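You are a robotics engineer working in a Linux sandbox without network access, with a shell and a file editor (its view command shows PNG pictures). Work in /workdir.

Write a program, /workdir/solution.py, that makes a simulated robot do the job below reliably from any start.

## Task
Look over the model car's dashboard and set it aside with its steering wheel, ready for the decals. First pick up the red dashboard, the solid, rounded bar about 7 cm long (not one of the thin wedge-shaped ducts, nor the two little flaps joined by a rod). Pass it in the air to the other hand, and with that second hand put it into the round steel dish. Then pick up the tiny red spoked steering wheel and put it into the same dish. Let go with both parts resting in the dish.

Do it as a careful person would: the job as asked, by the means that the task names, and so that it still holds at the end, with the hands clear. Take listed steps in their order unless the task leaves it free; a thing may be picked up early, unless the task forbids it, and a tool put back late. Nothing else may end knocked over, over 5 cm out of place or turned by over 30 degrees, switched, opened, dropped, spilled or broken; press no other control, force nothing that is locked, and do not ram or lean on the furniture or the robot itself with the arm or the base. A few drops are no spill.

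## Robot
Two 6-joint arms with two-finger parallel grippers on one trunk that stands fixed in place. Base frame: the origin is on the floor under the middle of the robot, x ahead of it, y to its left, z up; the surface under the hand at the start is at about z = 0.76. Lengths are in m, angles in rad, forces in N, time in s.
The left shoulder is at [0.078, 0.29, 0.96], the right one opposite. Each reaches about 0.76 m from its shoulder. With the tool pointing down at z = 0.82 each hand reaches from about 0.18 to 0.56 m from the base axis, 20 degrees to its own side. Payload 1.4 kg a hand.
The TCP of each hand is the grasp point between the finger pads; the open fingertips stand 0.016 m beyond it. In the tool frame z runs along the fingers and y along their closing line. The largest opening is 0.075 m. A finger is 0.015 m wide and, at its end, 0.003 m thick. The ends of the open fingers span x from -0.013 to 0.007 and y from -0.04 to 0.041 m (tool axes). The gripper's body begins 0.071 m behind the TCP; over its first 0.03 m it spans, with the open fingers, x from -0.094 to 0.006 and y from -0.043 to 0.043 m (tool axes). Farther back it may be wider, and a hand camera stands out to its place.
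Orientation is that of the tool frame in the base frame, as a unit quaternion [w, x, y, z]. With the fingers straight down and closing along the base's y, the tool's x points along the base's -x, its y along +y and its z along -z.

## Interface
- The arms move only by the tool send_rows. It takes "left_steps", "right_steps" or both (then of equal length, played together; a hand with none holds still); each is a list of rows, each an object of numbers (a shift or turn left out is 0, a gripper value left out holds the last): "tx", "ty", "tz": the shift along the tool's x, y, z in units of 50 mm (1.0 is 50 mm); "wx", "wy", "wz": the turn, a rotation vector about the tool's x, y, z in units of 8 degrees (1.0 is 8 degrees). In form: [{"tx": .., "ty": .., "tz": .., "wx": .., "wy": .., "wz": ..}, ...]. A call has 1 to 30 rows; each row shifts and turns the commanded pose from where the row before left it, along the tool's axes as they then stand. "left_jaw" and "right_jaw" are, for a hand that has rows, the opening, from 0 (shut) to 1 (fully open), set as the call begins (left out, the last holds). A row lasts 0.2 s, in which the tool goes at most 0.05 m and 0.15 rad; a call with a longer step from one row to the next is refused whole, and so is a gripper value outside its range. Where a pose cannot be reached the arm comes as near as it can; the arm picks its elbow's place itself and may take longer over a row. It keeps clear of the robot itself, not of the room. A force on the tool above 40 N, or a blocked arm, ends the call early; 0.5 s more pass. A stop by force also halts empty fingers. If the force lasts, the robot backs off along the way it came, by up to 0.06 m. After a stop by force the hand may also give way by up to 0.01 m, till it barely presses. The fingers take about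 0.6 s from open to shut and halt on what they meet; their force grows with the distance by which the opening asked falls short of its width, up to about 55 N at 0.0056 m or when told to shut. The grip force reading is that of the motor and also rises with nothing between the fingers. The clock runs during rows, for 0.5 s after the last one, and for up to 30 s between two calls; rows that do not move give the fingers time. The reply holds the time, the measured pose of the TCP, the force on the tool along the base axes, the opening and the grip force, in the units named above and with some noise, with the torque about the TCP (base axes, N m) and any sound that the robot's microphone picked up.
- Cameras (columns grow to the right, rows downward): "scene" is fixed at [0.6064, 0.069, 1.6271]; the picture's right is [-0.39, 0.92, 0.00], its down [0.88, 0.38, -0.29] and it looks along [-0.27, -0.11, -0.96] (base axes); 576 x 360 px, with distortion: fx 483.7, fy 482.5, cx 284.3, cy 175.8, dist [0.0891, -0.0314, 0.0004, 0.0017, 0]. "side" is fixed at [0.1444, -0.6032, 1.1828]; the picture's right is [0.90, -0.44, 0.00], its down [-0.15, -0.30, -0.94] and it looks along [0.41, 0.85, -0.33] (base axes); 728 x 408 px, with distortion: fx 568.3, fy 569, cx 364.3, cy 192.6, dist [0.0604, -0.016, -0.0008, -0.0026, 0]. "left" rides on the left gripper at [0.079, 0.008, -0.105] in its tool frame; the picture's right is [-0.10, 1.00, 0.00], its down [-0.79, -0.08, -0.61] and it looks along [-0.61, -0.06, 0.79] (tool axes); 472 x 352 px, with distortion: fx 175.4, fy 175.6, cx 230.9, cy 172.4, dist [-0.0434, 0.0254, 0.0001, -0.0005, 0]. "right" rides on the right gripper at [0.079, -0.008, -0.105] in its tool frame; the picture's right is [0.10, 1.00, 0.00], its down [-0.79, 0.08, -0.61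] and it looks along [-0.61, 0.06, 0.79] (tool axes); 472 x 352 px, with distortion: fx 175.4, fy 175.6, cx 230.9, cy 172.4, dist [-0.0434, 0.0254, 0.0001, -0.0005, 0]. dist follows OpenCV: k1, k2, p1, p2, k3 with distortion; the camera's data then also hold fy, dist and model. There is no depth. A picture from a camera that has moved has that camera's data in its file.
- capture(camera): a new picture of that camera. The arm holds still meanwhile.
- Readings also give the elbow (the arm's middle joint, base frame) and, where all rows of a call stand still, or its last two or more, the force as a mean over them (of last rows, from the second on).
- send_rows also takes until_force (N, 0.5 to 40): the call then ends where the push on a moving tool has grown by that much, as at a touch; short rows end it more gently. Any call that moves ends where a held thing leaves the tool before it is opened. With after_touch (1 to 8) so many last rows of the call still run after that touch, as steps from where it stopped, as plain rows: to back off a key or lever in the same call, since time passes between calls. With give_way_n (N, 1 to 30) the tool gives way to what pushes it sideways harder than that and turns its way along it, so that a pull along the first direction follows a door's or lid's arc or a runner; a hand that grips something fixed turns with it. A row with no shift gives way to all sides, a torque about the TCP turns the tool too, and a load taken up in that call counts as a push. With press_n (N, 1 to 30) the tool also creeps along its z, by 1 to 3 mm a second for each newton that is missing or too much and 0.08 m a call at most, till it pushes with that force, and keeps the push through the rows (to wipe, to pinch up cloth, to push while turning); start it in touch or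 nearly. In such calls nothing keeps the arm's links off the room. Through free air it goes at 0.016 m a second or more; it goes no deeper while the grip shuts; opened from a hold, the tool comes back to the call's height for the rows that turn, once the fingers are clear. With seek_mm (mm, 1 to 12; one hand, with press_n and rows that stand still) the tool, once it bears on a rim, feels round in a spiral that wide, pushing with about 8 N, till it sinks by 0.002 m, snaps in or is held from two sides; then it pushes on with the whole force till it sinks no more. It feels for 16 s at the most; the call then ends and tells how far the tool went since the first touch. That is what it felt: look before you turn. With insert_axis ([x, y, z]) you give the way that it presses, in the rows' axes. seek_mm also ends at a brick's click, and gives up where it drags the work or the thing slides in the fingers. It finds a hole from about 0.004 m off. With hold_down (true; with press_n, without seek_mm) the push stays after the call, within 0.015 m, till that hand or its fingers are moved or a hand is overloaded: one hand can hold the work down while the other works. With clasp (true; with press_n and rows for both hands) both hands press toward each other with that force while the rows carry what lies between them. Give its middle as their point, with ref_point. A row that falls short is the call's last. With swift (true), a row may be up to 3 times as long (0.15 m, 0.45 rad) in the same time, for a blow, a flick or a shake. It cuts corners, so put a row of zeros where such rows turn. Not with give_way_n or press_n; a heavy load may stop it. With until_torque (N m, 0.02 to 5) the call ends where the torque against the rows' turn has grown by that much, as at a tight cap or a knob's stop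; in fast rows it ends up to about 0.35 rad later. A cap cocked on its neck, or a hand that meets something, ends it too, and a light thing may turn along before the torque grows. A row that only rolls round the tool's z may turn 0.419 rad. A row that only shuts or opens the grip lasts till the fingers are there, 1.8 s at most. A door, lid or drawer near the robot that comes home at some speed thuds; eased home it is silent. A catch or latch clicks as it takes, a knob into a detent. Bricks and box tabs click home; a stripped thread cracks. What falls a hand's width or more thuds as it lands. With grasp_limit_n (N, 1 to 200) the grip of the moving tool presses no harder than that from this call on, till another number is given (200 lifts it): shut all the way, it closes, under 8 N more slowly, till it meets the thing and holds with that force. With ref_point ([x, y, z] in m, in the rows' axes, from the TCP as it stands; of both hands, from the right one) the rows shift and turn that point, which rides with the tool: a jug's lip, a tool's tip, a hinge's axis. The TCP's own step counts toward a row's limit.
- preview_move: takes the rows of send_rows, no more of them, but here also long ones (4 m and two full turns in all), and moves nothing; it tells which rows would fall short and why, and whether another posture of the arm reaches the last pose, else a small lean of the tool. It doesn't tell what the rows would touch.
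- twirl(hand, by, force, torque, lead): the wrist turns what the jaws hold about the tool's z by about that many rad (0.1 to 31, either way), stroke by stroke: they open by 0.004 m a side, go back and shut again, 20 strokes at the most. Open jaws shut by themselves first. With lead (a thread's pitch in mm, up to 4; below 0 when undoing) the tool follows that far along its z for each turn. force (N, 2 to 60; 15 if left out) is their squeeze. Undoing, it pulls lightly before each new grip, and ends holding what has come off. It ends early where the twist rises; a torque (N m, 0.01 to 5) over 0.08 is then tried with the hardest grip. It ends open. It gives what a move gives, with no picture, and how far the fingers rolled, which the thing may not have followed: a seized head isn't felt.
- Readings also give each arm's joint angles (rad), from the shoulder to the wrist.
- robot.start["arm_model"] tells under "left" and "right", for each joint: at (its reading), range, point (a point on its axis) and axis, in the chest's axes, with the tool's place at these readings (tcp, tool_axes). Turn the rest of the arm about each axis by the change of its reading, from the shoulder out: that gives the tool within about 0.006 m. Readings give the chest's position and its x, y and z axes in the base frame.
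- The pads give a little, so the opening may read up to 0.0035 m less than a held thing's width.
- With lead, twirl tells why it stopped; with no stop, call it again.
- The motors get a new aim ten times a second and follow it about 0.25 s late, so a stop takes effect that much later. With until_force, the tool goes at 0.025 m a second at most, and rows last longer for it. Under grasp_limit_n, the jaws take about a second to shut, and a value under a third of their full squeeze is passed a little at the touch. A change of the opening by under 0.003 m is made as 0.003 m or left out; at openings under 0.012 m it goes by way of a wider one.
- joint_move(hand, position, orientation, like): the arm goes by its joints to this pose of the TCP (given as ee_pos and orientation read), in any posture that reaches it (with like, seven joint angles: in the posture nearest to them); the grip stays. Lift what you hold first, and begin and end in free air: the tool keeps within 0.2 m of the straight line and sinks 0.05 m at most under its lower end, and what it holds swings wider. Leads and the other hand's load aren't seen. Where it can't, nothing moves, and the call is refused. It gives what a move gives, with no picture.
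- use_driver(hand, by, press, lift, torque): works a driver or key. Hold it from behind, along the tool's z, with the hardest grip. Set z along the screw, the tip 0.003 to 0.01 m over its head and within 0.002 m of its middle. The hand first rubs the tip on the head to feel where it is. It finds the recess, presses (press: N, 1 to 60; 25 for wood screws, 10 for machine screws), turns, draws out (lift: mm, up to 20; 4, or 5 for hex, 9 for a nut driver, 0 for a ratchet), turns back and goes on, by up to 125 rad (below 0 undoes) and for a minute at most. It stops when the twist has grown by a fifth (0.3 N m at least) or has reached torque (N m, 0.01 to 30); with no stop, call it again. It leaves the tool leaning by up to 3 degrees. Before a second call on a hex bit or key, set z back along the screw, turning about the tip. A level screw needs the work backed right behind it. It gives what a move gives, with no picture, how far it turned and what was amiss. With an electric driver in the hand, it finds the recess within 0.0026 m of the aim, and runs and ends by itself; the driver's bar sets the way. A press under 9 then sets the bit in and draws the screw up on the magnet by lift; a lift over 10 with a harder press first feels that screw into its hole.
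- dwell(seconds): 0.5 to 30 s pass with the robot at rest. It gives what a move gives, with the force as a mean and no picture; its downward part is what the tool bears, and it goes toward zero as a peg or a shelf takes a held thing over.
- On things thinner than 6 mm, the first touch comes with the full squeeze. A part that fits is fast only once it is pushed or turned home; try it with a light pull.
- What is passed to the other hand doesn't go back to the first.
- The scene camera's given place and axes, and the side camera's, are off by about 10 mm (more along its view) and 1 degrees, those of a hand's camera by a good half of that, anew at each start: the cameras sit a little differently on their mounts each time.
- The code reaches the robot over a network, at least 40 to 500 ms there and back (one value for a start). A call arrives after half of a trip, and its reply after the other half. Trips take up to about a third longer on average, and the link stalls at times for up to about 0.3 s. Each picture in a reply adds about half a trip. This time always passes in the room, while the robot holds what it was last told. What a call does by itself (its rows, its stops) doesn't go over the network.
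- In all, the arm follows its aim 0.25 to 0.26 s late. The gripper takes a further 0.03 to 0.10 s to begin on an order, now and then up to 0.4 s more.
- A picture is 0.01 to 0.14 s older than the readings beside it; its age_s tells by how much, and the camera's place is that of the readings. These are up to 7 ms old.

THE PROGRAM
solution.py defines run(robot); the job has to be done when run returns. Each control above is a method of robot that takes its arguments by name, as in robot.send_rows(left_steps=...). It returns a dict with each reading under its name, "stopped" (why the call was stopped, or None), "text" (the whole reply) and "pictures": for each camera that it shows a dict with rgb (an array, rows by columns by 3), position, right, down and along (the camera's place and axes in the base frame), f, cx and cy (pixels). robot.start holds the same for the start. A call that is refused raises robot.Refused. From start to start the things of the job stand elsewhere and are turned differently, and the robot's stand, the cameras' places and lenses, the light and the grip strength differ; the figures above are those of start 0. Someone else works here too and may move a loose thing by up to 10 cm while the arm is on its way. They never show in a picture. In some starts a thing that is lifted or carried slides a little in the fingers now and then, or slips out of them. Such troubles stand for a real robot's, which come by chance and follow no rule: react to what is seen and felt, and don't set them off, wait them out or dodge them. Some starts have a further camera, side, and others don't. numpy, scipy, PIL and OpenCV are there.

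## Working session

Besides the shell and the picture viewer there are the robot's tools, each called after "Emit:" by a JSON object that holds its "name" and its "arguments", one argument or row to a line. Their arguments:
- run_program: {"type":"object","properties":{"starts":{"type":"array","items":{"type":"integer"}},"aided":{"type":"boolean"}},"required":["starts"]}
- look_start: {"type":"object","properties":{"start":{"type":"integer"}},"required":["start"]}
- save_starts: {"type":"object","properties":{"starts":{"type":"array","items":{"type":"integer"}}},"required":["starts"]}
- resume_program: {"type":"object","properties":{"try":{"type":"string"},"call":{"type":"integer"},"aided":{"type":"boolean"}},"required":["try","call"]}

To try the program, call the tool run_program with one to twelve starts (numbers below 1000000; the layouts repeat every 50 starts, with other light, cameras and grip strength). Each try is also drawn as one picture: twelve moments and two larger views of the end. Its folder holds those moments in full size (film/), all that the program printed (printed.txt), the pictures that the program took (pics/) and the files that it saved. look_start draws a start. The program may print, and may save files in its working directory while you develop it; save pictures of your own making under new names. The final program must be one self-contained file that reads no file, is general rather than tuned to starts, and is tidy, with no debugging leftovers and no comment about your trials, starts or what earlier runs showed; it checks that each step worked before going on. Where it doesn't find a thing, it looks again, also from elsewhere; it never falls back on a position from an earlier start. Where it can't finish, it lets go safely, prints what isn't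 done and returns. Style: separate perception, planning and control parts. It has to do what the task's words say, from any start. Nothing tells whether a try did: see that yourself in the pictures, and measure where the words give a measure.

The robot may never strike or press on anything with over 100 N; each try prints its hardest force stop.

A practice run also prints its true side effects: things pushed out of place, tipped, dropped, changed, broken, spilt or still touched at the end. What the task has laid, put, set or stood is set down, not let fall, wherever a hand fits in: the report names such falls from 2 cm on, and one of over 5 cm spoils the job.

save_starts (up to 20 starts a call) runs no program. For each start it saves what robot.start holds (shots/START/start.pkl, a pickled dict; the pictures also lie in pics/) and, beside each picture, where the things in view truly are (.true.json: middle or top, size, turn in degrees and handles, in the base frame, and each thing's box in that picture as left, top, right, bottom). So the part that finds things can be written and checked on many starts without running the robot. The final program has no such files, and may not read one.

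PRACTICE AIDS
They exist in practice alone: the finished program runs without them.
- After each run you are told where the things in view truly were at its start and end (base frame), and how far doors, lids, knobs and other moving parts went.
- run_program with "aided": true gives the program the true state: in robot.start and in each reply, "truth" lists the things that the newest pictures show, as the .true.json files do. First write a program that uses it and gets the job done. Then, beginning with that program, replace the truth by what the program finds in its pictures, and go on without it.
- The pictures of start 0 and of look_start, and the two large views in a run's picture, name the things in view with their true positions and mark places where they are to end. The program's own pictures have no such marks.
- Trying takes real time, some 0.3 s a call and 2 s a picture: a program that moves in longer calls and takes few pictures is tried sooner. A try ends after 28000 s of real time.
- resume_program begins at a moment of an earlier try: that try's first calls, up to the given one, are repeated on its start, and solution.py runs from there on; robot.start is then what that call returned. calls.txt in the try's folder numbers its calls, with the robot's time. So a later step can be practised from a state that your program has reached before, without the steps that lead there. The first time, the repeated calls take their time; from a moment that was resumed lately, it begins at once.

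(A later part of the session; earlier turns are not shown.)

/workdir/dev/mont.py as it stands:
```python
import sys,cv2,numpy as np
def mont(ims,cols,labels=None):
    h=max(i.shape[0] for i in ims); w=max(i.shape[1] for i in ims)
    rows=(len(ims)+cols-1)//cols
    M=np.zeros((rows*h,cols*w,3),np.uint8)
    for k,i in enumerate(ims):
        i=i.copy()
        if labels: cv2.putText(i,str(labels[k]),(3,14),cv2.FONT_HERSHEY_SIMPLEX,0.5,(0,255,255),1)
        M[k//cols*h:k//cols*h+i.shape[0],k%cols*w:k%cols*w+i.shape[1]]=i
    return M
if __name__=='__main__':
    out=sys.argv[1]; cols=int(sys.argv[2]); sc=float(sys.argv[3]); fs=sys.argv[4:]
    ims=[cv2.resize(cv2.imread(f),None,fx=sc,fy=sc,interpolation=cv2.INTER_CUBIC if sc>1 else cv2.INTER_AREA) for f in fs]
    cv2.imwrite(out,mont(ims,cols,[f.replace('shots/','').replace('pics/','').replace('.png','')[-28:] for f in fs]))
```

```bash
cd /workdir && cat src/4_control.py; cat dev/build.sh; ls dev; cat dev/tr.py
```

```text
# --------------------------------------------------------------------------------------------
# Control
# --------------------------------------------------------------------------------------------

def take_view(robot, camera):
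    return View(robot.capture(camera=camera)["pictures"][camera])


def small_steps(poses):
    """The way through a series of poses, in steps short enough for one row each."""
    steps, reached = [], poses[0]
    for pose in poses[1:]:
        way = inv(reached) @ pose
        pieces = int(max(norm(way[:3, 3]) / 0.045, norm(rotation_vector(way)) / 0.14)) + 1
        steps += [shift(*way[:3, 3] / pieces) @ turn(*rotation_vector(way) / pieces)] * pieces
        reached = reached @ np.linalg.matrix_power(steps[-1], pieces)
    return steps


class Hand:
    """Moves one arm and its gripper, and looks through its camera."""

    def __init__(self, robot, side):
        self.robot, self.side = robot, side
        self.outward = 1 if side == "left" else -1
        self.arm = Arm(robot.start, side)
        self.read(robot.start)
        self.aim = self.pose
        self.load = self.mount = self.stated_mount = None

    def read(self, reply):
        w, x, y, z = reply[f"{self.side}_orientation"]
        self.pose = pose_of(Rotation.from_quat([x, y, z, w]).as_matrix(), reply[f"{self.side}_ee_pos"])
        self.opening = reply[f"{self.side}_width"]

    def calibrate(self):
        """Find how the camera truly sits, from the fingers at two openings."""
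        shots = [(take_view(self.robot, self.side), self.opening)]
        self.mount = self.stated_mount = inv(self.pose) @ shots[0][0].pose
        self.set_opening(0.025)
        shots.append((take_view(self.robot, self.side), self.opening))
        mount, quality = calibrate_mount(self.stated_mount, shots)
        if quality > 0.5:
            self.mount = mount

    def look(self):
        view = take_view(self.robot, self.side)
        self.pose = view.pose @ inv(self.stated_mount)
        return view.ride_on(self.pose, self.mount, self.opening)

    def send(self, steps, **options):
        """Play steps, each a small pose in the frame of the one before."""
        rows = [dict(zip(("tx", "ty", "tz", "wx", "wy", "wz"),
                         np.append(step[:3, 3] / 0.05, rotation_vector(step) / (8 * DEG)).tolist())) for step in steps]
        try:
            reply = self.robot.send_rows(**{f"{self.side}_steps": rows}, **options)
        except self.robot.Refused as refusal:
            raise Setback(f"a move was refused: {refusal}") from refusal
        self.read(reply)
        if reply["stopped"]:
            self.aim = self.pose
            raise Setback(reply["stopped"])
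        for step in steps:
            self.aim = self.aim @ step

    def step_to(self, target):
        """Go straight to a pose, aiming each moving joint ahead by what friction holds it back."""
        path = self.arm.path(self.pose, target)
        lead = self.arm.solve(self.aim[None])[0][0] - path[0]
        drift = lead - np.clip(lead, -JOINT_LAG - DEG, JOINT_LAG + DEG)
        aims = []
        for change, angles in zip(np.diff(path, axis=0), path[1:]):
            lead = lead + (drift + np.sign(change) * JOINT_LAG - lead) * np.minimum(np.abs(change) / (2 * DEG), 1)
            aims.append(angles + lead)
        steps = small_steps([self.aim, *self.arm.forward(np.array(aims))[0]])
        for first in range(0, len(steps), 27):
            self.send(steps[first:first + 27] + [STILL] * 3)

    def move(self, target, tolerance=0.003):
        """Go straight to a pose and take up what friction and sag leave."""
        for _ in range(4):
            self.step_to(target)
            if norm((target - self.pose)[:3, 3]) < tolerance:
                break

    def rise(self, height):
        """Go straight up, if need be, till the fingertips are so high over the table."""
        short = TABLE_Z + height - apply(self.pose, fingertip_points(self.opening))[:, 2].min()
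        if short > 0.004:
            self.move(shift(z=short) @ self.pose, 0.005)

    def travel(self, target, tolerance=0.003):
        """Go to a pose over what lies on the table."""
        if not close_to(self.pose, target, 0.015, 20 * DEG):
            self.rise(CARRY_HEIGHT)
        self.move(target, tolerance)

    def creep(self, target, direction, beyond=0.0):
        """Go to a pose, or up to `beyond` it, in small steps along a direction. True if it touches on the way."""
        travelled = pushed = 0.0
        while pushed < (0.008 if travelled > 0.003 else 0.018):
            ahead = (target - self.pose)[:3, 3] @ direction
            if ahead + beyond < 0.0008:
                return False
            step, before = np.clip(ahead + beyond, 0.0015, 0.003), self.pose
            aside = 0 if pushed else 0.6 * ((target - before)[:3, 3] - ahead * direction)
            self.step_to(shift(*(step * direction + aside)) @ before)
            progress = (self.pose - before)[:3, 3] @ direction
            travelled += progress
            pushed = pushed + step - progress if progress < 0.35 * step else 0.0
        self.step_to(shift(*((0.004 - pushed) * direction)) @ self.pose)
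        return True

    def set_opening(self, opening, **options):
        self.send([STILL], **{f"{self.side}_jaw": float(min(opening / FULL_OPENING, 1))}, **options)

    def grip(self, load):
        """Shut the fingers on a part; the steering wheel's thin rim gets less force than the bar."""
        self.load = load
        self.set_opening(0.0, grasp_limit_n=DASHBOARD_GRIP if load.size[0] == DASHBOARD_LENGTH else WHEEL_GRIP)
        self.check_hold("the fingers shut on nothing")

    def holds(self):
        if self.load:
            self.send([STILL] * 2)
            if self.opening < 0.002:
                self.load = None
        return self.load is not None

    def check_hold(self, complaint="the part slipped out"):
        if not self.holds():
            raise Setback(complaint)

    def release(self, opening, retreat):
        """Open the fingers and draw back along them."""
        self.load = None
        self.set_opening(opening)
        self.move(self.pose @ shift(z=-retreat), 0.015)

    def park(self):
        """Get out of the way; with a part in the fingers, stay low over the table."""
        x, y, z = (0.40, 0.24, TABLE_Z + CARRY_HEIGHT + TIP_Z) if self.load else (0.25, 0.42, 0.95)
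        place = shift(x, y * self.outward, z) @ turn(y=np.pi)
        if not close_to(self.pose, place, 0.03, 10 * DEG):
            self.travel(place, 0.03)

    def clear_away(self):
        """Put a held part down on the table, and park."""
        if self.holds():
            self.park()
            self.creep(shift(z=-CARRY_HEIGHT) @ self.pose, DOWN, beyond=0.02)
            self.release(self.opening + 2 * FINGER_GAP, HOVER)
        self.park()


class Job:
    """The steps of the task. Each can be begun again from wherever a setback has left things."""

    def __init__(self, robot):
        self.robot = robot
        self.hands = [Hand(robot, "left"), Hand(robot, "right")]
        self.first = self.second = self.dish = None
        self.passed = False
        self.contents = Contents(NO_POINTS)
        self.misses = []

    def advance(self):
        """Take the step that is due."""
        for hand in self.hands:
            if hand.mount is None:
                hand.calibrate()
        self.dish = self.dish or self.search(find_dishes, "dish")
        carriers = [hand for hand in self.hands if hand.holds()]
        if carriers:
            return self.lay_in_dish(carriers[0]) if self.passed else self.hand_over()
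        if self.passed:
            self.inspect_dish()
        if not self.contents.dashboard:
            self.fetch_dashboard()
        elif not self.contents.wheel:
            self.fetch_wheel()

    def undone(self):
        steps = (("passing the dashboard to the other hand", self.passed),
                 ("putting the dashboard into the dish", self.contents.dashboard),
                 ("putting the steering wheel into the dish", self.contents.wheel))
        return [step for step, done in steps if not done]

    def overviews(self):
        """Views of the whole bench: from the fixed camera, then from the hands, then from the side."""
        for hand in self.hands:
            hand.park()
        yield take_view(self.robot, "scene")
        for hand in self.hands:
            if not hand.load:
                hand.set_opening(FULL_OPENING)
                for x, y, heading in LOOKOUTS:
                    hand.travel(shift(x, y * hand.outward, TABLE_Z + 0.13) @ turn(z=heading * hand.outward)
                                @ turn(y=np.pi - 10 * DEG), 0.01)
                    yield hand.look()
                hand.park()
        if "side" in self.robot.start["pictures"]:
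            yield take_view(self.robot, "side")

    def search(self, finder, name):
        """The first thing in reach that a finder sees, leaving out places where a close look found nothing."""
        for view in self.overviews():
            for thing in finder(view, BENCH_MIDDLE, BENCH_RADIUS, 0.001):
                in_reach = min(hand.arm.distance(thing) for hand in self.hands) < REACH
                if in_reach and all(norm(thing.centre - miss) > 0.005 for miss in self.misses):
                    return thing
        self.misses.clear()
        raise Setback(f"the {name} was not found")

    def make_way_for(self, hand):
        for other in self.hands:
            if other is not hand:
                other.park()

    def fetch_dashboard(self):
        part = self.search(find_dashboards, "dashboard")
        if not self.first:
            self.first, self.second = min((self.hands, self.hands[::-1]),
                                          key=lambda pair: relay_cost(pair[0].arm, pair[1].arm, part, self.dish))
        self.pick_up(self.second if self.passed else self.first, part, find_dashboards, plan_dashboard_grasp)

    def fetch_wheel(self):
        part = self.search(find_wheels, "steering wheel")
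        hand = min(self.hands, key=lambda hand: max(hand.arm.distance(part), hand.arm.distance(self.dish)))
        self.pick_up(hand, part, find_wheels, plan_wheel_grasp)

    def pick_up(self, hand, part, finder, planner):
        """Close in on a part, looking again at each height, and lift it."""
        self.make_way_for(hand)
        table, level = TABLE_Z, 0
        grasp = planner(hand.arm, hand.pose, part, table, NO_POINTS)
        for _ in range(14):
            if grasp is None:
                self.misses.append(part.centre)
                raise Setback("the part is out of reach")
            if level < 2:
                hand.travel(shift(z=(HOVER, 0.02)[level]) @ grasp.pose)
                hand.set_opening(grasp.opening if level else FULL_OPENING)
            elif hand.creep(grasp.pose, DOWN, beyond=0.025):
                table = apply(hand.pose, fingertip_points(hand.opening))[:, 2].min()
            else:
                raise Setback("the fingers did not reach the table")
            view = hand.look()
            found = [other for other in finder(view, np.append(part.centre, table), 0.16, 0.0005)
                     if norm(other.centre - part.centre) < 0.025 or (other.whole and level == 0)]
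            if not found:
                if level == 0:
                    self.misses.append(part.centre)
                    raise Setback("the part is not where it was seen")
                level = 0
                continue
            part = min(found, key=lambda other: norm(other.centre - part.centre))
            if level == 0:
                grasp = planner(hand.arm, hand.pose, part, table, clutter_around(view, part, table))
            else:
                grasp = grasp.moved_to(part, table)
            if grasp is None or not close_to(hand.pose, grasp.pose, 0.015, 20 * DEG):
                level = 0
            elif level < 2:
                level += close_to(hand.pose, grasp.pose, 0.005, 10 * DEG) or level == 0
            elif np.all(np.abs((inv(hand.pose) @ grasp.pose)[:2, 3]) < (0.003, 0.005)):
                hand.grip(grasp.load)
                hand.rise(CARRY_HEIGHT + table - TABLE_Z)
                return hand.check_hold()
            else:
                level = 1
        raise Setback("the fingers could not be set around the part")

    def sight_handover(self, side, measure):
        """Look through both hands' cameras; give the second hand's goal and its hold on the bar."""
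        giver, taker = self.first, self.second
        giver.check_hold()
        giver_view, taker_view = giver.look(), taker.look()
        seen = locate_other_hand(giver_view, giver.pose, giver.opening, taker_view, taker.pose, taker.opening)
        if seen is None:
            raise Setback("the hands do not see each other")
        taker_view.ride_on(seen, taker.mount, taker.opening)
        bar = measure and measure_held_bar(giver.pose, (giver_view, taker_view))
        if bar:
            giver.load = Load(bar[0], (DASHBOARD_LENGTH, bar[1], DASHBOARD_THICKNESS))
        hold = taking_pose(giver.load, side)
        return taker.pose @ inv(seen) @ giver.pose @ hold, Load(inv(hold) @ giver.load.pose, giver.load.size)

    def take_bar(self, side):
        """Steer the second hand's fingers around the bar's free end and shut them."""
        giver, taker = self.first, self.second
        goal = giver.pose @ taking_pose(giver.load, side)
        for standoff in STANDOFFS:
            taker.move(goal @ shift(z=-standoff))
            goal, load = self.sight_handover(side, measure=True)
        taker.creep(goal, goal[:3, 2])
        for _ in range(4):
            goal, load = self.sight_handover(side, measure=False)
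            if np.all(np.abs((inv(taker.pose) @ goal)[:3, 3]) < 0.003):
                return taker.grip(load)
            taker.move(goal, 0.0015)
        raise Setback("the second hand could not be set around the dashboard")

    def hand_over(self):
        giver, taker = self.first, self.second
        pose, side = plan_handover(giver.arm, taker.arm, giver.load)
        giver.travel(pose, 0.005)
        taker.set_opening(TAKING_OPENING)
        try:
            self.take_bar(side)
        except Setback:
            taker.release(TAKING_OPENING, STANDOFFS[0])
            taker.park()
            giver.clear_away()
            raise
        giver.release(giver.opening + 0.016, 0.05)
        taker.check_hold("the dashboard fell during the handover")
        self.passed = True

    def sight_dish(self, hand):
        """Find the dish anew from close by, and give the view."""
        view = hand.look()
        if hand.load:
            view.hide(apply(hand.pose, hand.load.corners(0.003)))
        expected, self.dish = self.dish, locate_dish(view, self.dish)
        if self.dish is None:
            self.misses.append(expected.centre)
            raise Setback("the dish is not where it was seen")
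        return view

    def lay_in_dish(self, hand):
        """Lower the held part into the dish beside what lies there, looking again at each height, and let go."""
        self.make_way_for(hand)
        level, opening = 0, hand.opening + RELEASE_GAP
        for _ in range(10):
            if level == 0:
                pose, _ = plan_release(hand.arm, hand.pose, hand.load, opening, self.dish, self.contents)
                if pose is None:
                    raise Setback("the dish is out of reach")
                from_rim = shift(*-self.dish.rim) @ pose
            target = shift(*self.dish.rim) @ from_rim
            if level < 2:
                hand.travel(shift(z=(0.038, 0.02)[level]) @ target)
            else:
                hand.creep(shift(z=0.002) @ target, DOWN)
            hand.check_hold()
            self.sight_dish(hand)
            target = shift(*self.dish.rim) @ from_rim
            if not close_to(hand.pose, target, 0.015, 20 * DEG):
                level = 0
            elif level < 2:
                level += close_to(hand.pose, target, 0.005, 10 * DEG) or level == 0
            elif close_to(hand.pose, target, 0.005, 10 * DEG):
                return hand.release(opening, 0.05)
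            else:
                level = 1
        raise Setback("the part could not be lowered into the dish")

    def inspect_dish(self):
        hand = min(self.hands, key=lambda hand: norm(hand.pose[:3, 3] - self.dish.rim))
        self.make_way_for(hand)
        hand.travel(plan_inspection(hand.arm, hand.pose, hand.mount, self.dish), 0.01)
        hand.set_opening(FULL_OPENING)
        self.contents = survey_dish(self.sight_dish(hand), self.dish)

    def finish(self):
        """Leave both hands empty and clear of the bench."""
        for hand in sorted(self.hands, key=lambda hand: hand.load is not None):
            for _ in range(3):
                try:
                    hand.clear_away()
                    break
                except Setback as setback:
                    print(f"Setback: {setback}.")


def run(robot):
    job, setbacks = Job(robot), Counter()
    for _ in range(STEP_LIMIT):
        try:
            job.advance()
        except Setback as setback:
            print(f"Setback: {setback}.")
            setbacks[str(setback)] += 1
        if not job.undone() or REPEAT_LIMIT in setbacks.values():
            break
    job.finish()
    print(f"Not done: {'; '.join(job.undone())}." if job.undone() else "Both parts lie in the dish.")
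cd /workdir; cat src/[1-4]_*.py > solution.py; [ "$1" = final ] || cat dev/tail.py >> solution.py; python -c "exec(open('solution.py').read())"
ba.py
ba2.py
base.py
build.sh
close.py
crop.py
crops.py
e1.py
e2.py
e3.py
fing.pkl
fing.py
fing2.py
g1.py
g2.py
g3.py
g4.py
g5.py
geo.py
ho.py
j4.py
lag.py
lib.py
m.png
m2.png
mont.py
pnp0.py
red.py
summ.py
t1.py
t2.py
t3.py
t4.py
t5.py
t6.py
t7.py
t8.py
tail.py
tr.py
tr.sh
v.py
import sys,re
# tr.py RUN FROM TO [grep]
L=open(f'runs/{sys.argv[1]}/trace.txt').read().split('\n'); a,b=int(sys.argv[2]),int(sys.argv[3]); n=0; out=[]
for l in L:
    if l[:1].isdigit(): n=int(l.split()[0])
    if not a<=n<=b or 'clutter_around' in l or '>holds' in l and 'stopped' not in l and 'grip' not in l: continue
    l=re.sub(r"\('dashboard', ","D",l); l=re.sub(r"\('arts dish', ","S",l); l=re.sub(r"\('ing wheel', ","W",l)
    l=re.sub(r'(Grasp\(.*?\]\]).*\)\), ([-\d.]+), \[.*',r'\1 cost \2',l); l=re.sub(r' -?\d+ L16 mis[\d.]+ True','',l)
    l=re.sub(r' +',' ',l).replace('[ ','[').replace(', ',' ').replace('. ',' ').replace('.]',']').replace('.0 ',' ')
    l=re.sub(r'^(\d+) [\d.]+ (\S*>)?',r'\1 ',l); l=re.sub(r' g [\d.]+ *$','',l)
    if 'creep' not in l: l=re.sub(r' F \[.*?\]','',l)
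    if out and len(l.split())>2 and l[:1].isdigit() and out[-1][:1].isdigit() and l.split()[1:3]==out[-1].split()[1:3] and 'stopped' not in out[-1] and len(sys.argv)<6: out.pop()
    if len(sys.argv)<5 or re.search(sys.argv[4],l): out.append(l[:190])
print('\n'.join(out))
```

```bash
cd /workdir && cat dev/tail.py dev/lib.py dev/v.py dev/g5.py; ls runs; python dev/tr.py 008_start2 50 135
```

```text
import pickle as _pk, traceback as _tb, sys as _sys
np.set_printoptions(suppress=True,linewidth=220,precision=4)
def _say(*a): print(*a,file=open('trace.txt','a'))
def _fmt(x):
    if isinstance(x,np.ndarray) and x.shape==(4,4):
        e=Rotation.from_matrix(x[:3,:3]).as_euler('ZYX',degrees=True); return f'[{(x[:3,3]*1000).round(1)} ypr{e.round(0)}]'
    if isinstance(x,np.ndarray): return f'arr{x.shape}' if x.size>6 else str(x)
    if isinstance(x,RedPart): return f'Part({(x.centre*1000).round(1)} {np.degrees(np.arctan2(*x.axis[::-1])):.0f} L{x.length*1000:.0f} mis{x.dashboard_misfit():.1f} {x.whole})'
    if isinstance(x,(list,tuple)): return '('+', '.join(map(_fmt,x))+')'
    if isinstance(x,(Grasp,Load,Dish,Contents)): return type(x).__name__+_fmt(list(vars(x).values()))
    if isinstance(x,float): return f'{x:.4f}'
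    return str(x)[:40]
def _wrap(f):
    def g(*a,**k):
        r=f(*a,**k); _say('   ',f.__name__,_fmt(r)); return r
    g.__name__=f.__name__
    return g
for _n in 'find_dashboards find_wheels find_dishes calibrate_mount locate_other_hand measure_held_bar plan_dashboard_grasp plan_wheel_grasp plan_handover plan_release clutter_around survey_dish locate_dish relay_cost fit_fingers slide_in_fingers'.split():
    if _n in globals(): globals()[_n]=_wrap(globals()[_n])
class _Log:
    def __init__(s,r): s.r=r; s.L=[('start',{},r.start)]; s.start=r.start; s.Refused=r.Refused
    def __getattr__(s,n):
        f=getattr(s.r,n)
        def g(**k):
            o=f(**k); s.L.append((n,k,o)); st='>'.join(x.name for x in _tb.extract_stack()[-7:-1] if x.name not in('send','step_to','advance','fetch_dashboard','fetch_wheel','hand_over','move','_run','run','<module>','main'))
            if n=='send_rows':
                h='left' if 'left_steps' in k else 'right'; w,x,y,z=o[h+'_orientation']
                _say(len(s.L)-1,o['time'],st[-45:],h[0],len(k[h+'_steps']),_fmt(pose_of(Rotation.from_quat([x,y,z,w]).as_matrix(),o[h+'_ee_pos'])),'F',o[h+'_contact_force'],'w',round(o[h+'_width']*1000,1),'g',o[h+'_grip_force'],o['stopped'] or '',o.get('sound',''))
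            else: _say(len(s.L)-1,k['camera'],[(t['name'][-9:],[round(c*1000) for c in t['centre']],t.get('yaw'),t.get('tilt')) for t in o.get('truth',[]) if t['name'] in('red dashboard','red steering wheel','steel parts dish')])
            return o
        return g
_run=run
def run(robot):
    r=_Log(robot)
    try: _run(r)
    finally: _pk.dump(r.L,open('log.pkl','wb'))
import builtins as _b
def _say(*a): _b.print(*a,file=open('trace.txt','a'))
def print(*a): _b.print(*a); _say('    !!',*a)
import sys,pickle,glob; sys.path.insert(0,'/workdir/dev')
from mont import mont
exec(''.join(open(f).read() for f in sorted(glob.glob('/workdir/src/[1-4]_*.py'))))
np.set_printoptions(suppress=True,linewidth=200,precision=4)
def tool(o,h):
    w,x,y,z=o[h+'_orientation']; return pose_of(Rotation.from_quat([x,y,z,w]).as_matrix(),o[h+'_ee_pos'])
class Run:
    "views[i] = (camera, View, tool pose, opening, truth, rgb) for call i"
    def __init__(s,f):
        s.L=L=pickle.load(open(f+'/log.pkl','rb')); o=L[0][2]; shots={'left':[],'right':[]}; s.mount={}; s.stated={}; s.raw={}
        for i,(n,k,r) in enumerate(L):
            if 'left_width' in r: o=r
            if n=='capture':
                c=k['camera']; p=r['pictures'][c]; s.raw[i]=(c,p,o,r.get('truth'))
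                if c in shots and len(shots[c])<2:
                    v=View(p); shots[c].append((v,o[c+'_width']))
                    if len(shots[c])==1: s.stated[c]=inv(tool(L[0][2],c))@v.pose
        import os
        if os.path.exists(f+'/mount.pkl'): s.mount=pickle.load(open(f+'/mount.pkl','rb'))
        else:
            s.mount={c:calibrate_mount(s.stated[c],shots[c])[0] for c in shots}
            try: pickle.dump(s.mount,open(f+'/mount.pkl','wb'))
            except Exception: pass
    def view(s,i):
        c,p,o,t=s.raw[i]; v=View(p); v.rgb=p['rgb']; v.cam=c; v.truth={x['name']:x for x in t or []}
        if c in s.mount:
            v.tool=v.pose@inv(s.stated[c]); v.opening=o[c+'_width']; v.ride_on(v.tool,s.mount[c],v.opening)
        return v
def chart_rgb(v,centre,z,radius,step):
    o=np.arange(-radius,radius,step); px=v.project(grid(centre[0]+o,centre[1]+o,[z])[:,:,0])
    return np.stack([sample(v.rgb[...,k].astype(np.float32),px) for k in(2,1,0)],-1).astype(np.uint8)
def heat(a,lo,hi): return cv2.applyColorMap((np.clip((a-lo)/(hi-lo),0,1)*255).astype(np.uint8),cv2.COLORMAP_TURBO)
exec(open('dev/lib.py').read())
# v.py x0 y0 x1 y1 K cols run:i,i run:i
x0,y0,x1,y1,K,cols=map(int,sys.argv[1:7]); ims=[];lab=[]
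for a in sys.argv[7:]:
    r,I=a.split(':'); R=Run('runs/'+r)
    for i in map(int,I.split(',')):
        v=R.view(i); im=cv2.resize((255*(v.rgb[...,::-1]/255.)**0.8).astype(np.uint8),None,fx=K,fy=K,interpolation=cv2.INTER_CUBIC)
        if v.cam in R.mount and K>2:
            for p in v.project(apply(v.tool,fingertip_points(v.opening))): cv2.circle(im,tuple(((p+.5)*K).astype(int)),1,(0,255,0),-1)
        ims.append(im[y0*K:y1*K,x0*K:x1*K]); lab.append(f'{r}:{i}')
cv2.imwrite('dev/m.png',mont(ims,cols,lab))
exec(open('dev/lib.py').read())
ims=[];lab=[]
for a in sys.argv[1:]:
    r,I=a.split(':'); R=Run('runs/'+r)
    for i in map(int,I.split(',')):
        v=R.view(i); t=v.truth['steel parts dish']['centre']; d=locate_dish(v,Dish(np.array([*t[:2],.777])))
        z=d.rim[2]-0.009; ch=Chart(v,d.rim,z,0.055,0.0004)
        ims+=[np.vstack([chart_rgb(v,d.rim,z,0.055,0.0004),heat(ch.red,-0.2,0.6)])]; lab.append(f'{r}:{i}')
cv2.imwrite('dev/m.png',mont(ims,min(5,len(ims)),lab))
002_start0
003_start0
003_start3
003_start7
004_start16
004_start4
004_start6
005_start0
006_start0
006_start1
006_start4
007_start1
007_start4
008_start0
008_start1
008_start2
008_start3
50 right [D[409 -7 819] -64 44) S[625 -131 768] -137 0) W[573 -226 762] -145 0)]
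 fit_fingers ([[-15.9 -10.4 -19 ] ypr[3 -6 2]] 0.7389)
 locate_other_hand [[375.2 -1.3 846.7] ypr[-59 1 -131]]
 measure_held_bar ([[6.3 -4.8 10 ] ypr[10 31 5]] 0.0184)
61 creep r 6 [[412.4 -1.3 806.1] ypr[-61 -7 -134]] F [-2.7 -1.9 2.7] w 31.9
63 left [D[412 -8 820] -64 43) S[625 -131 768] -137 0) W[573 -226 762] -145 0)]
64 right [D[412 -7 820] -64 43) S[625 -131 768] -137 0) W[573 -226 762] -145 0)]
 fit_fingers ([[-15.1 -7.5 -18.3] ypr[-4 -0 -2]] 0.7447)
 locate_other_hand [[397.4 10.9 823.5] ypr[-58 -9 -137]]
68 take_bar r 5 [[414.8 1.9 808.1] ypr[-70 -3 -132]] w 31.9
70 left [D[414 -8 820] -63 43) S[625 -131 768] -137 0) W[573 -226 762] -145 0)]
71 right [D[414 -8 820] -63 43) S[625 -131 768] -137 0) W[573 -226 762] -145 0)]
 fit_fingers ([[-17 -5.6 -19.2] ypr[4 2 0]] 0.6891)
 locate_other_hand [[399.3 16.1 825.6] ypr[-74 -0 -132]]
75 take_bar r 5 [[417.4 -0.3 808.3] ypr[-62 -8 -135]] w 31.9
77 left [D[415 -8 821] -63 43) S[625 -131 768] -137 0) W[573 -226 762] -145 0)]
78 right [D[415 -8 821] -63 43) S[625 -131 768] -137 0) W[573 -226 762] -145 0)]
 fit_fingers ([[-14.5 -4.9 -19.1] ypr[-4 -1 -2]] 0.7419)
 locate_other_hand [[400.9 11.1 824.1] ypr[-59 -10 -137]]
82 take_bar r 5 [[418.6 2 810.5] ypr[-70 -4 -132]] w 31.9
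84 left [D[416 -9 823] -63 43) S[625 -131 768] -137 0) W[573 -226 762] -145 0)]
85 right [D[416 -9 823] -63 43) S[625 -131 768] -137 0) W[573 -226 762] -145 0)]
 fit_fingers ([[-16.1 -4.7 -20.9] ypr[2 2 -1]] 0.6833)
 locate_other_hand [[401.3 15.1 827.8] ypr[-72 -3 -132]]
89 take_bar r 6 [[420.8 -0.4 810.4] ypr[-63 -8 -134]] w 31.9
90 set_opening r 1 [[420.8 -0.3 810.1] ypr[-63 -8 -134]] w 31.9
91 release r 12 [[382.7 -15.3 853.1] ypr[-64 -8 -133]] w 31.9
93 travel r 15 [[248.8 -418.9 947.9] ypr[180 -0 -180]] w 31.9
95 travel l 27 [[397.5 240.1 815.6] ypr[-180 -0 -180]] w 12.9
117 creep l 6 [[396.2 240.1 776.5] ypr[-180 -1 -180]] F [-3 0.3 3.5] w 12.9
118 set_opening l 1 [[398.6 240.2 775.9] ypr[-179 -0 -180]] w 34.7
119 release l 11 [[396.8 241.1 833.4] ypr[-179 -0 -180]] w 34.7
120 travel l 25 [[247.3 421.6 948 ] ypr[-180 -1 180]] w 34.7
121 scene [D[392 236 765] -1 0) S[625 -131 768] -137 0) W[573 -226 762] -145 0)]
 find_dashboards ()
122 set_opening l 1 [[247.4 421.6 948.5] ypr[-180 -0 180]] w 74.8
123 travel l 26 [[398.3 151.3 888.3] ypr[160 10 180]] w 74.8
124 left [D[392 236 765] -1 0) S[625 -131 768] -137 0) W[573 -226 762] -145 0)]
 find_dashboards (Part([380.5 238.5] 1 L64 mis1.2 True))
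 plan_dashboard_grasp Grasp([[385.5 240 776 ] ypr[-179 0 180]] cost 1.0000
125 travel l 14 [[385.3 240.7 835.3] ypr[-179 0 180]] w 74.8
126 set_opening l 1 [[385.2 240.8 835.3] ypr[-179 0 180]] w 74.8
127 left [D[392 236 765] -1 0) S[625 -131 768] -137 0) W[573 -226 762] -145 0)]
 find_dashboards (Part([385.4 238.7] 3 L63 mis1.4 True))
 plan_dashboard_grasp Grasp([[390.3 240.6 776 ] ypr[-177 0 180]] cost 0.1352
128 travel l 9 [[389 241 795.7] ypr[-177 0 180]] w 74.8
129 set_opening l 1 [[387.7 241.4 793 ] ypr[-177 -0 180]] w 35.8
130 left [D[392 236 765] -1 0) S[625 -131 768] -137 0) W[573 -226 762] -145 0)]
 find_dashboards (Part([387.4 238 ] 3 L63 mis1.5 True))
135 creep l 5 [[392.3 239.7 777.6] ypr[-177 -1 180]] F [-2.4 0.5 1.8] w 35.8
```

```bash
cd /workdir && python dev/tr.py 008_start2 0 50; python dev/v.py 100 60 380 300 3 2 008_start2:49,50,63,64
```

```text
1 left [D[552 -3 765] -57 0) S[625 -131 768] -137 0) W[573 -226 762] -145 0)]
2 set_opening l 1 [[263.9 68.8 968.8] ypr[180 0 -180]] w 24.4
3 left [D[552 -3 765] -57 0) S[625 -131 768] -137 0) W[573 -226 762] -145 0)]
 fit_fingers ([[3.9 5.2 -3.4] ypr[0 1 1]] 0.9100)
 calibrate_mount ([[77.2 11.5 -110.3] ypr[95 0 -36]] 0.9100)
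4 right [D[552 -3 765] -57 0) S[625 -131 768] -137 0) W[573 -226 762] -145 0)]
5 set_opening r 1 [[311.7 -242 991.5] ypr[180 -0 -180]] w 24.9
6 right [D[552 -3 765] -57 0) S[625 -131 768] -137 0) W[573 -226 762] -145 0)]
 fit_fingers ([[2 3.1 -1.9] ypr[-0 -0 1]] 0.8600)
 calibrate_mount ([[77.7 -4.5 -107.8] ypr[84 -0 -37]] 0.8600)
8 travel l 8 [[247.7 420.8 948.4] ypr[-180 -0 180]] w 24.4
9 travel r 24 [[248.8 -421.2 952.9] ypr[180 0 -179]] w 24.9
10 scene [D[552 -3 765] -57 0) S[625 -131 768] -137 0) W[573 -226 762] -145 0)]
 find_dishes (Dish([0.62 -0.114 0.777]) Dish([0.97 -0.446 0.777]))
11 scene [D[552 -3 765] -57 0) S[625 -131 768] -137 0) W[573 -226 762] -145 0)]
 find_dashboards (Part([546.7 16.8] -55 L67 mis0.2 True))
 plan_dashboard_grasp Grasp([[548.7 16.3 776.9] ypr[125 30 180]] cost 3.2673
 plan_release ([[611.9 -101.7 779.7] ypr[-68 5 -155]] 4.8274)
 relay_cost 8.0947
 plan_dashboard_grasp Grasp([[544.4 15.1 782.6] ypr[-54 5 -160]] cost 9.5837
 plan_release ([[602.4 -125 785.7] ypr[46 14 133]] 11.4839)
 relay_cost 21.0677
 plan_dashboard_grasp Grasp([[548.7 16.3 776.9] ypr[125 30 180]] cost 3.2673
13 travel l 11 [[549.1 16.7 836.9] ypr[125 30 180]] w 24.4
14 set_opening l 1 [[549.5 16.5 837.3] ypr[125 30 180]] w 74.8
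15 left [D[552 -3 765] -57 0) S[625 -131 768] -137 0) W[573 -226 762] -145 0)]
 find_dashboards (Part([546.7 4.3] -54 L64 mis1.6 True))
 plan_dashboard_grasp Grasp([[549 4 776.9] ypr[126 30 180]] cost 2.7816
17 travel l 6 [[549.4 3.1 797.3] ypr[126 30 -180]] w 74.8
18 set_opening l 1 [[548.8 3.3 796.1] ypr[126 30 -180]] w 34.7
19 left [D[552 -3 765] -57 0) S[625 -131 768] -137 0) W[573 -226 762] -145 0)]
 find_dashboards (Part([547 6] -54 L63 mis2.6 True))
31 creep l 6 [[551.7 4.5 775.4] ypr[126 31 180]] F [-3.7 2.5 1.7] w 34.7
32 left [D[552 -3 765] -57 0) S[625 -131 768] -137 0) W[573 -226 762] -145 0)]
 find_dashboards (Part([548.7 7.6] -55 L64 mis2.4 True))
33 set_opening l 1 [[550.6 3.8 775.2] ypr[126 31 -180]] w 12.9
34 holds l 2 [[550.6 3.8 775.1] ypr[126 31 -180]] w 12.9
36 rise l 6 [[550.9 4.3 814.4] ypr[127 30 -180]] w 12.9
38 holds l 2 [[550.9 4.3 814.6] ypr[127 30 -180]] w 12.9
 plan_handover ([[418.7 3.3 829.2] ypr[142 21 -131]] 1.0000)
39 travel l 20 [[417.8 4.1 829.2] ypr[142 21 -131]] w 12.9
40 set_opening r 1 [[247.8 -421 951.6] ypr[-180 0 -179]] w 31.9
42 take_bar r 14 [[359.8 -12.1 865.8] ypr[-60 -0 -135]] w 31.9
44 left [D[409 -7 819] -64 44) S[625 -131 768] -137 0) W[573 -226 762] -145 0)]
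45 right [D[409 -7 819] -64 44) S[625 -131 768] -137 0) W[573 -226 762] -145 0)]
 fit_fingers ([[-22 -15.1 -14.2] ypr[1 -0 -1]] 0.5707)
 locate_other_hand [[349.9 8.5 887.4] ypr[-60 1 -136]]
 measure_held_bar ([[3.5 -4 10.7] ypr[5 27 2]] 0.0186)
47 take_bar r 6 [[389.5 -15 826.6] ypr[-61 -6 -133]] w 31.9
49 left [D[409 -7 819] -64 44) S[625 -131 768] -137 0) W[573 -226 762] -145 0)]
50 right [D[409 -7 819] -64 44) S[625 -131 768] -137 0) W[573 -226 762] -145 0)]
 fit_fingers ([[-15.9 -10.4 -19 ] ypr[3 -6 2]] 0.7389)
 locate_other_hand [[375.2 -1.3 846.7] ypr[-59 1 -131]]
 measure_held_bar ([[6.3 -4.8 10 ] ypr[10 31 5]] 0.0184)
```

View /workdir/dev/m.png

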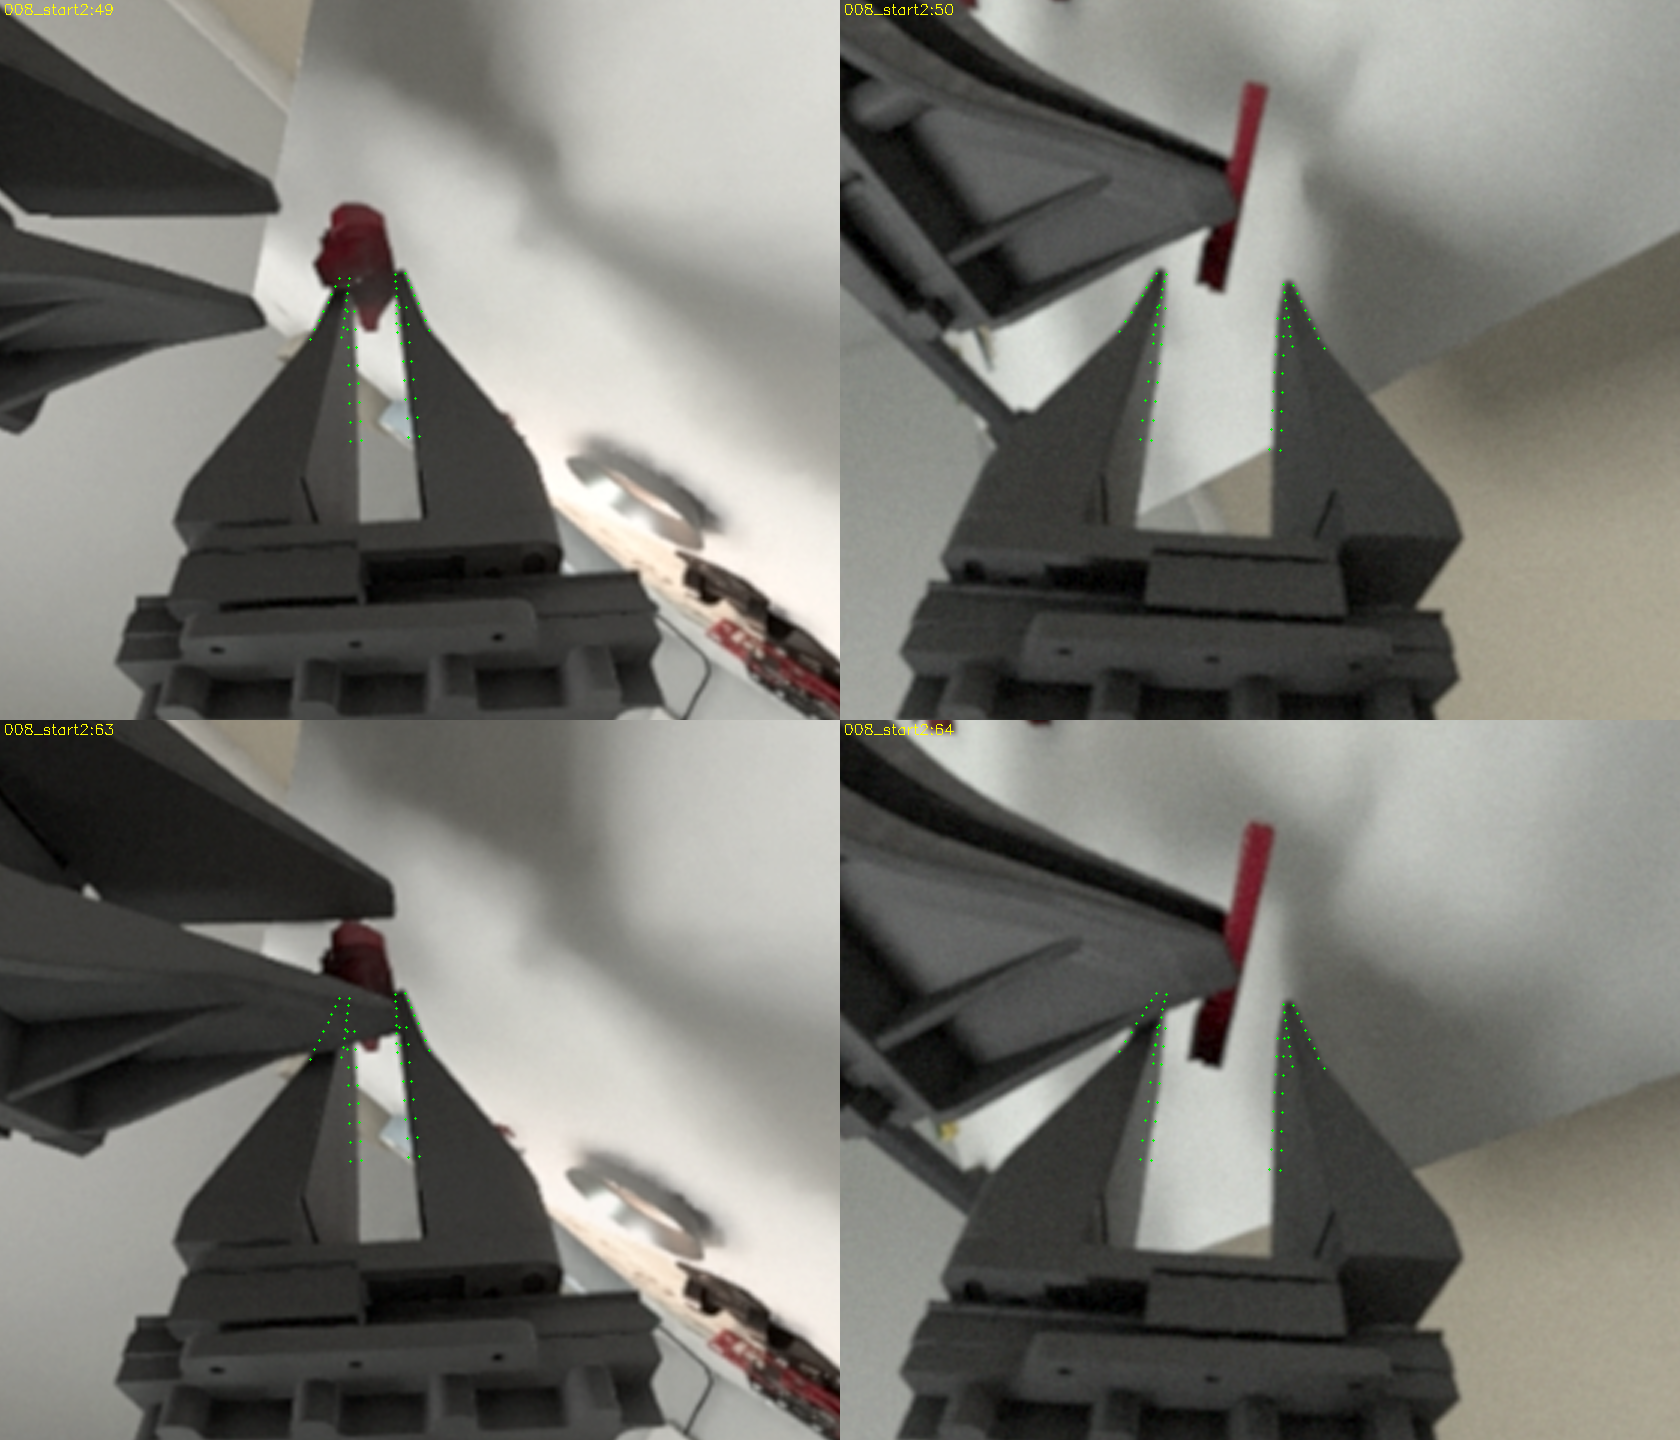

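```bash
cd /workdir && python dev/g5.py 008_start1:123,189,205 008_start3:98,152,182,383 008_start0:118,173
```

```text
(no output)
```

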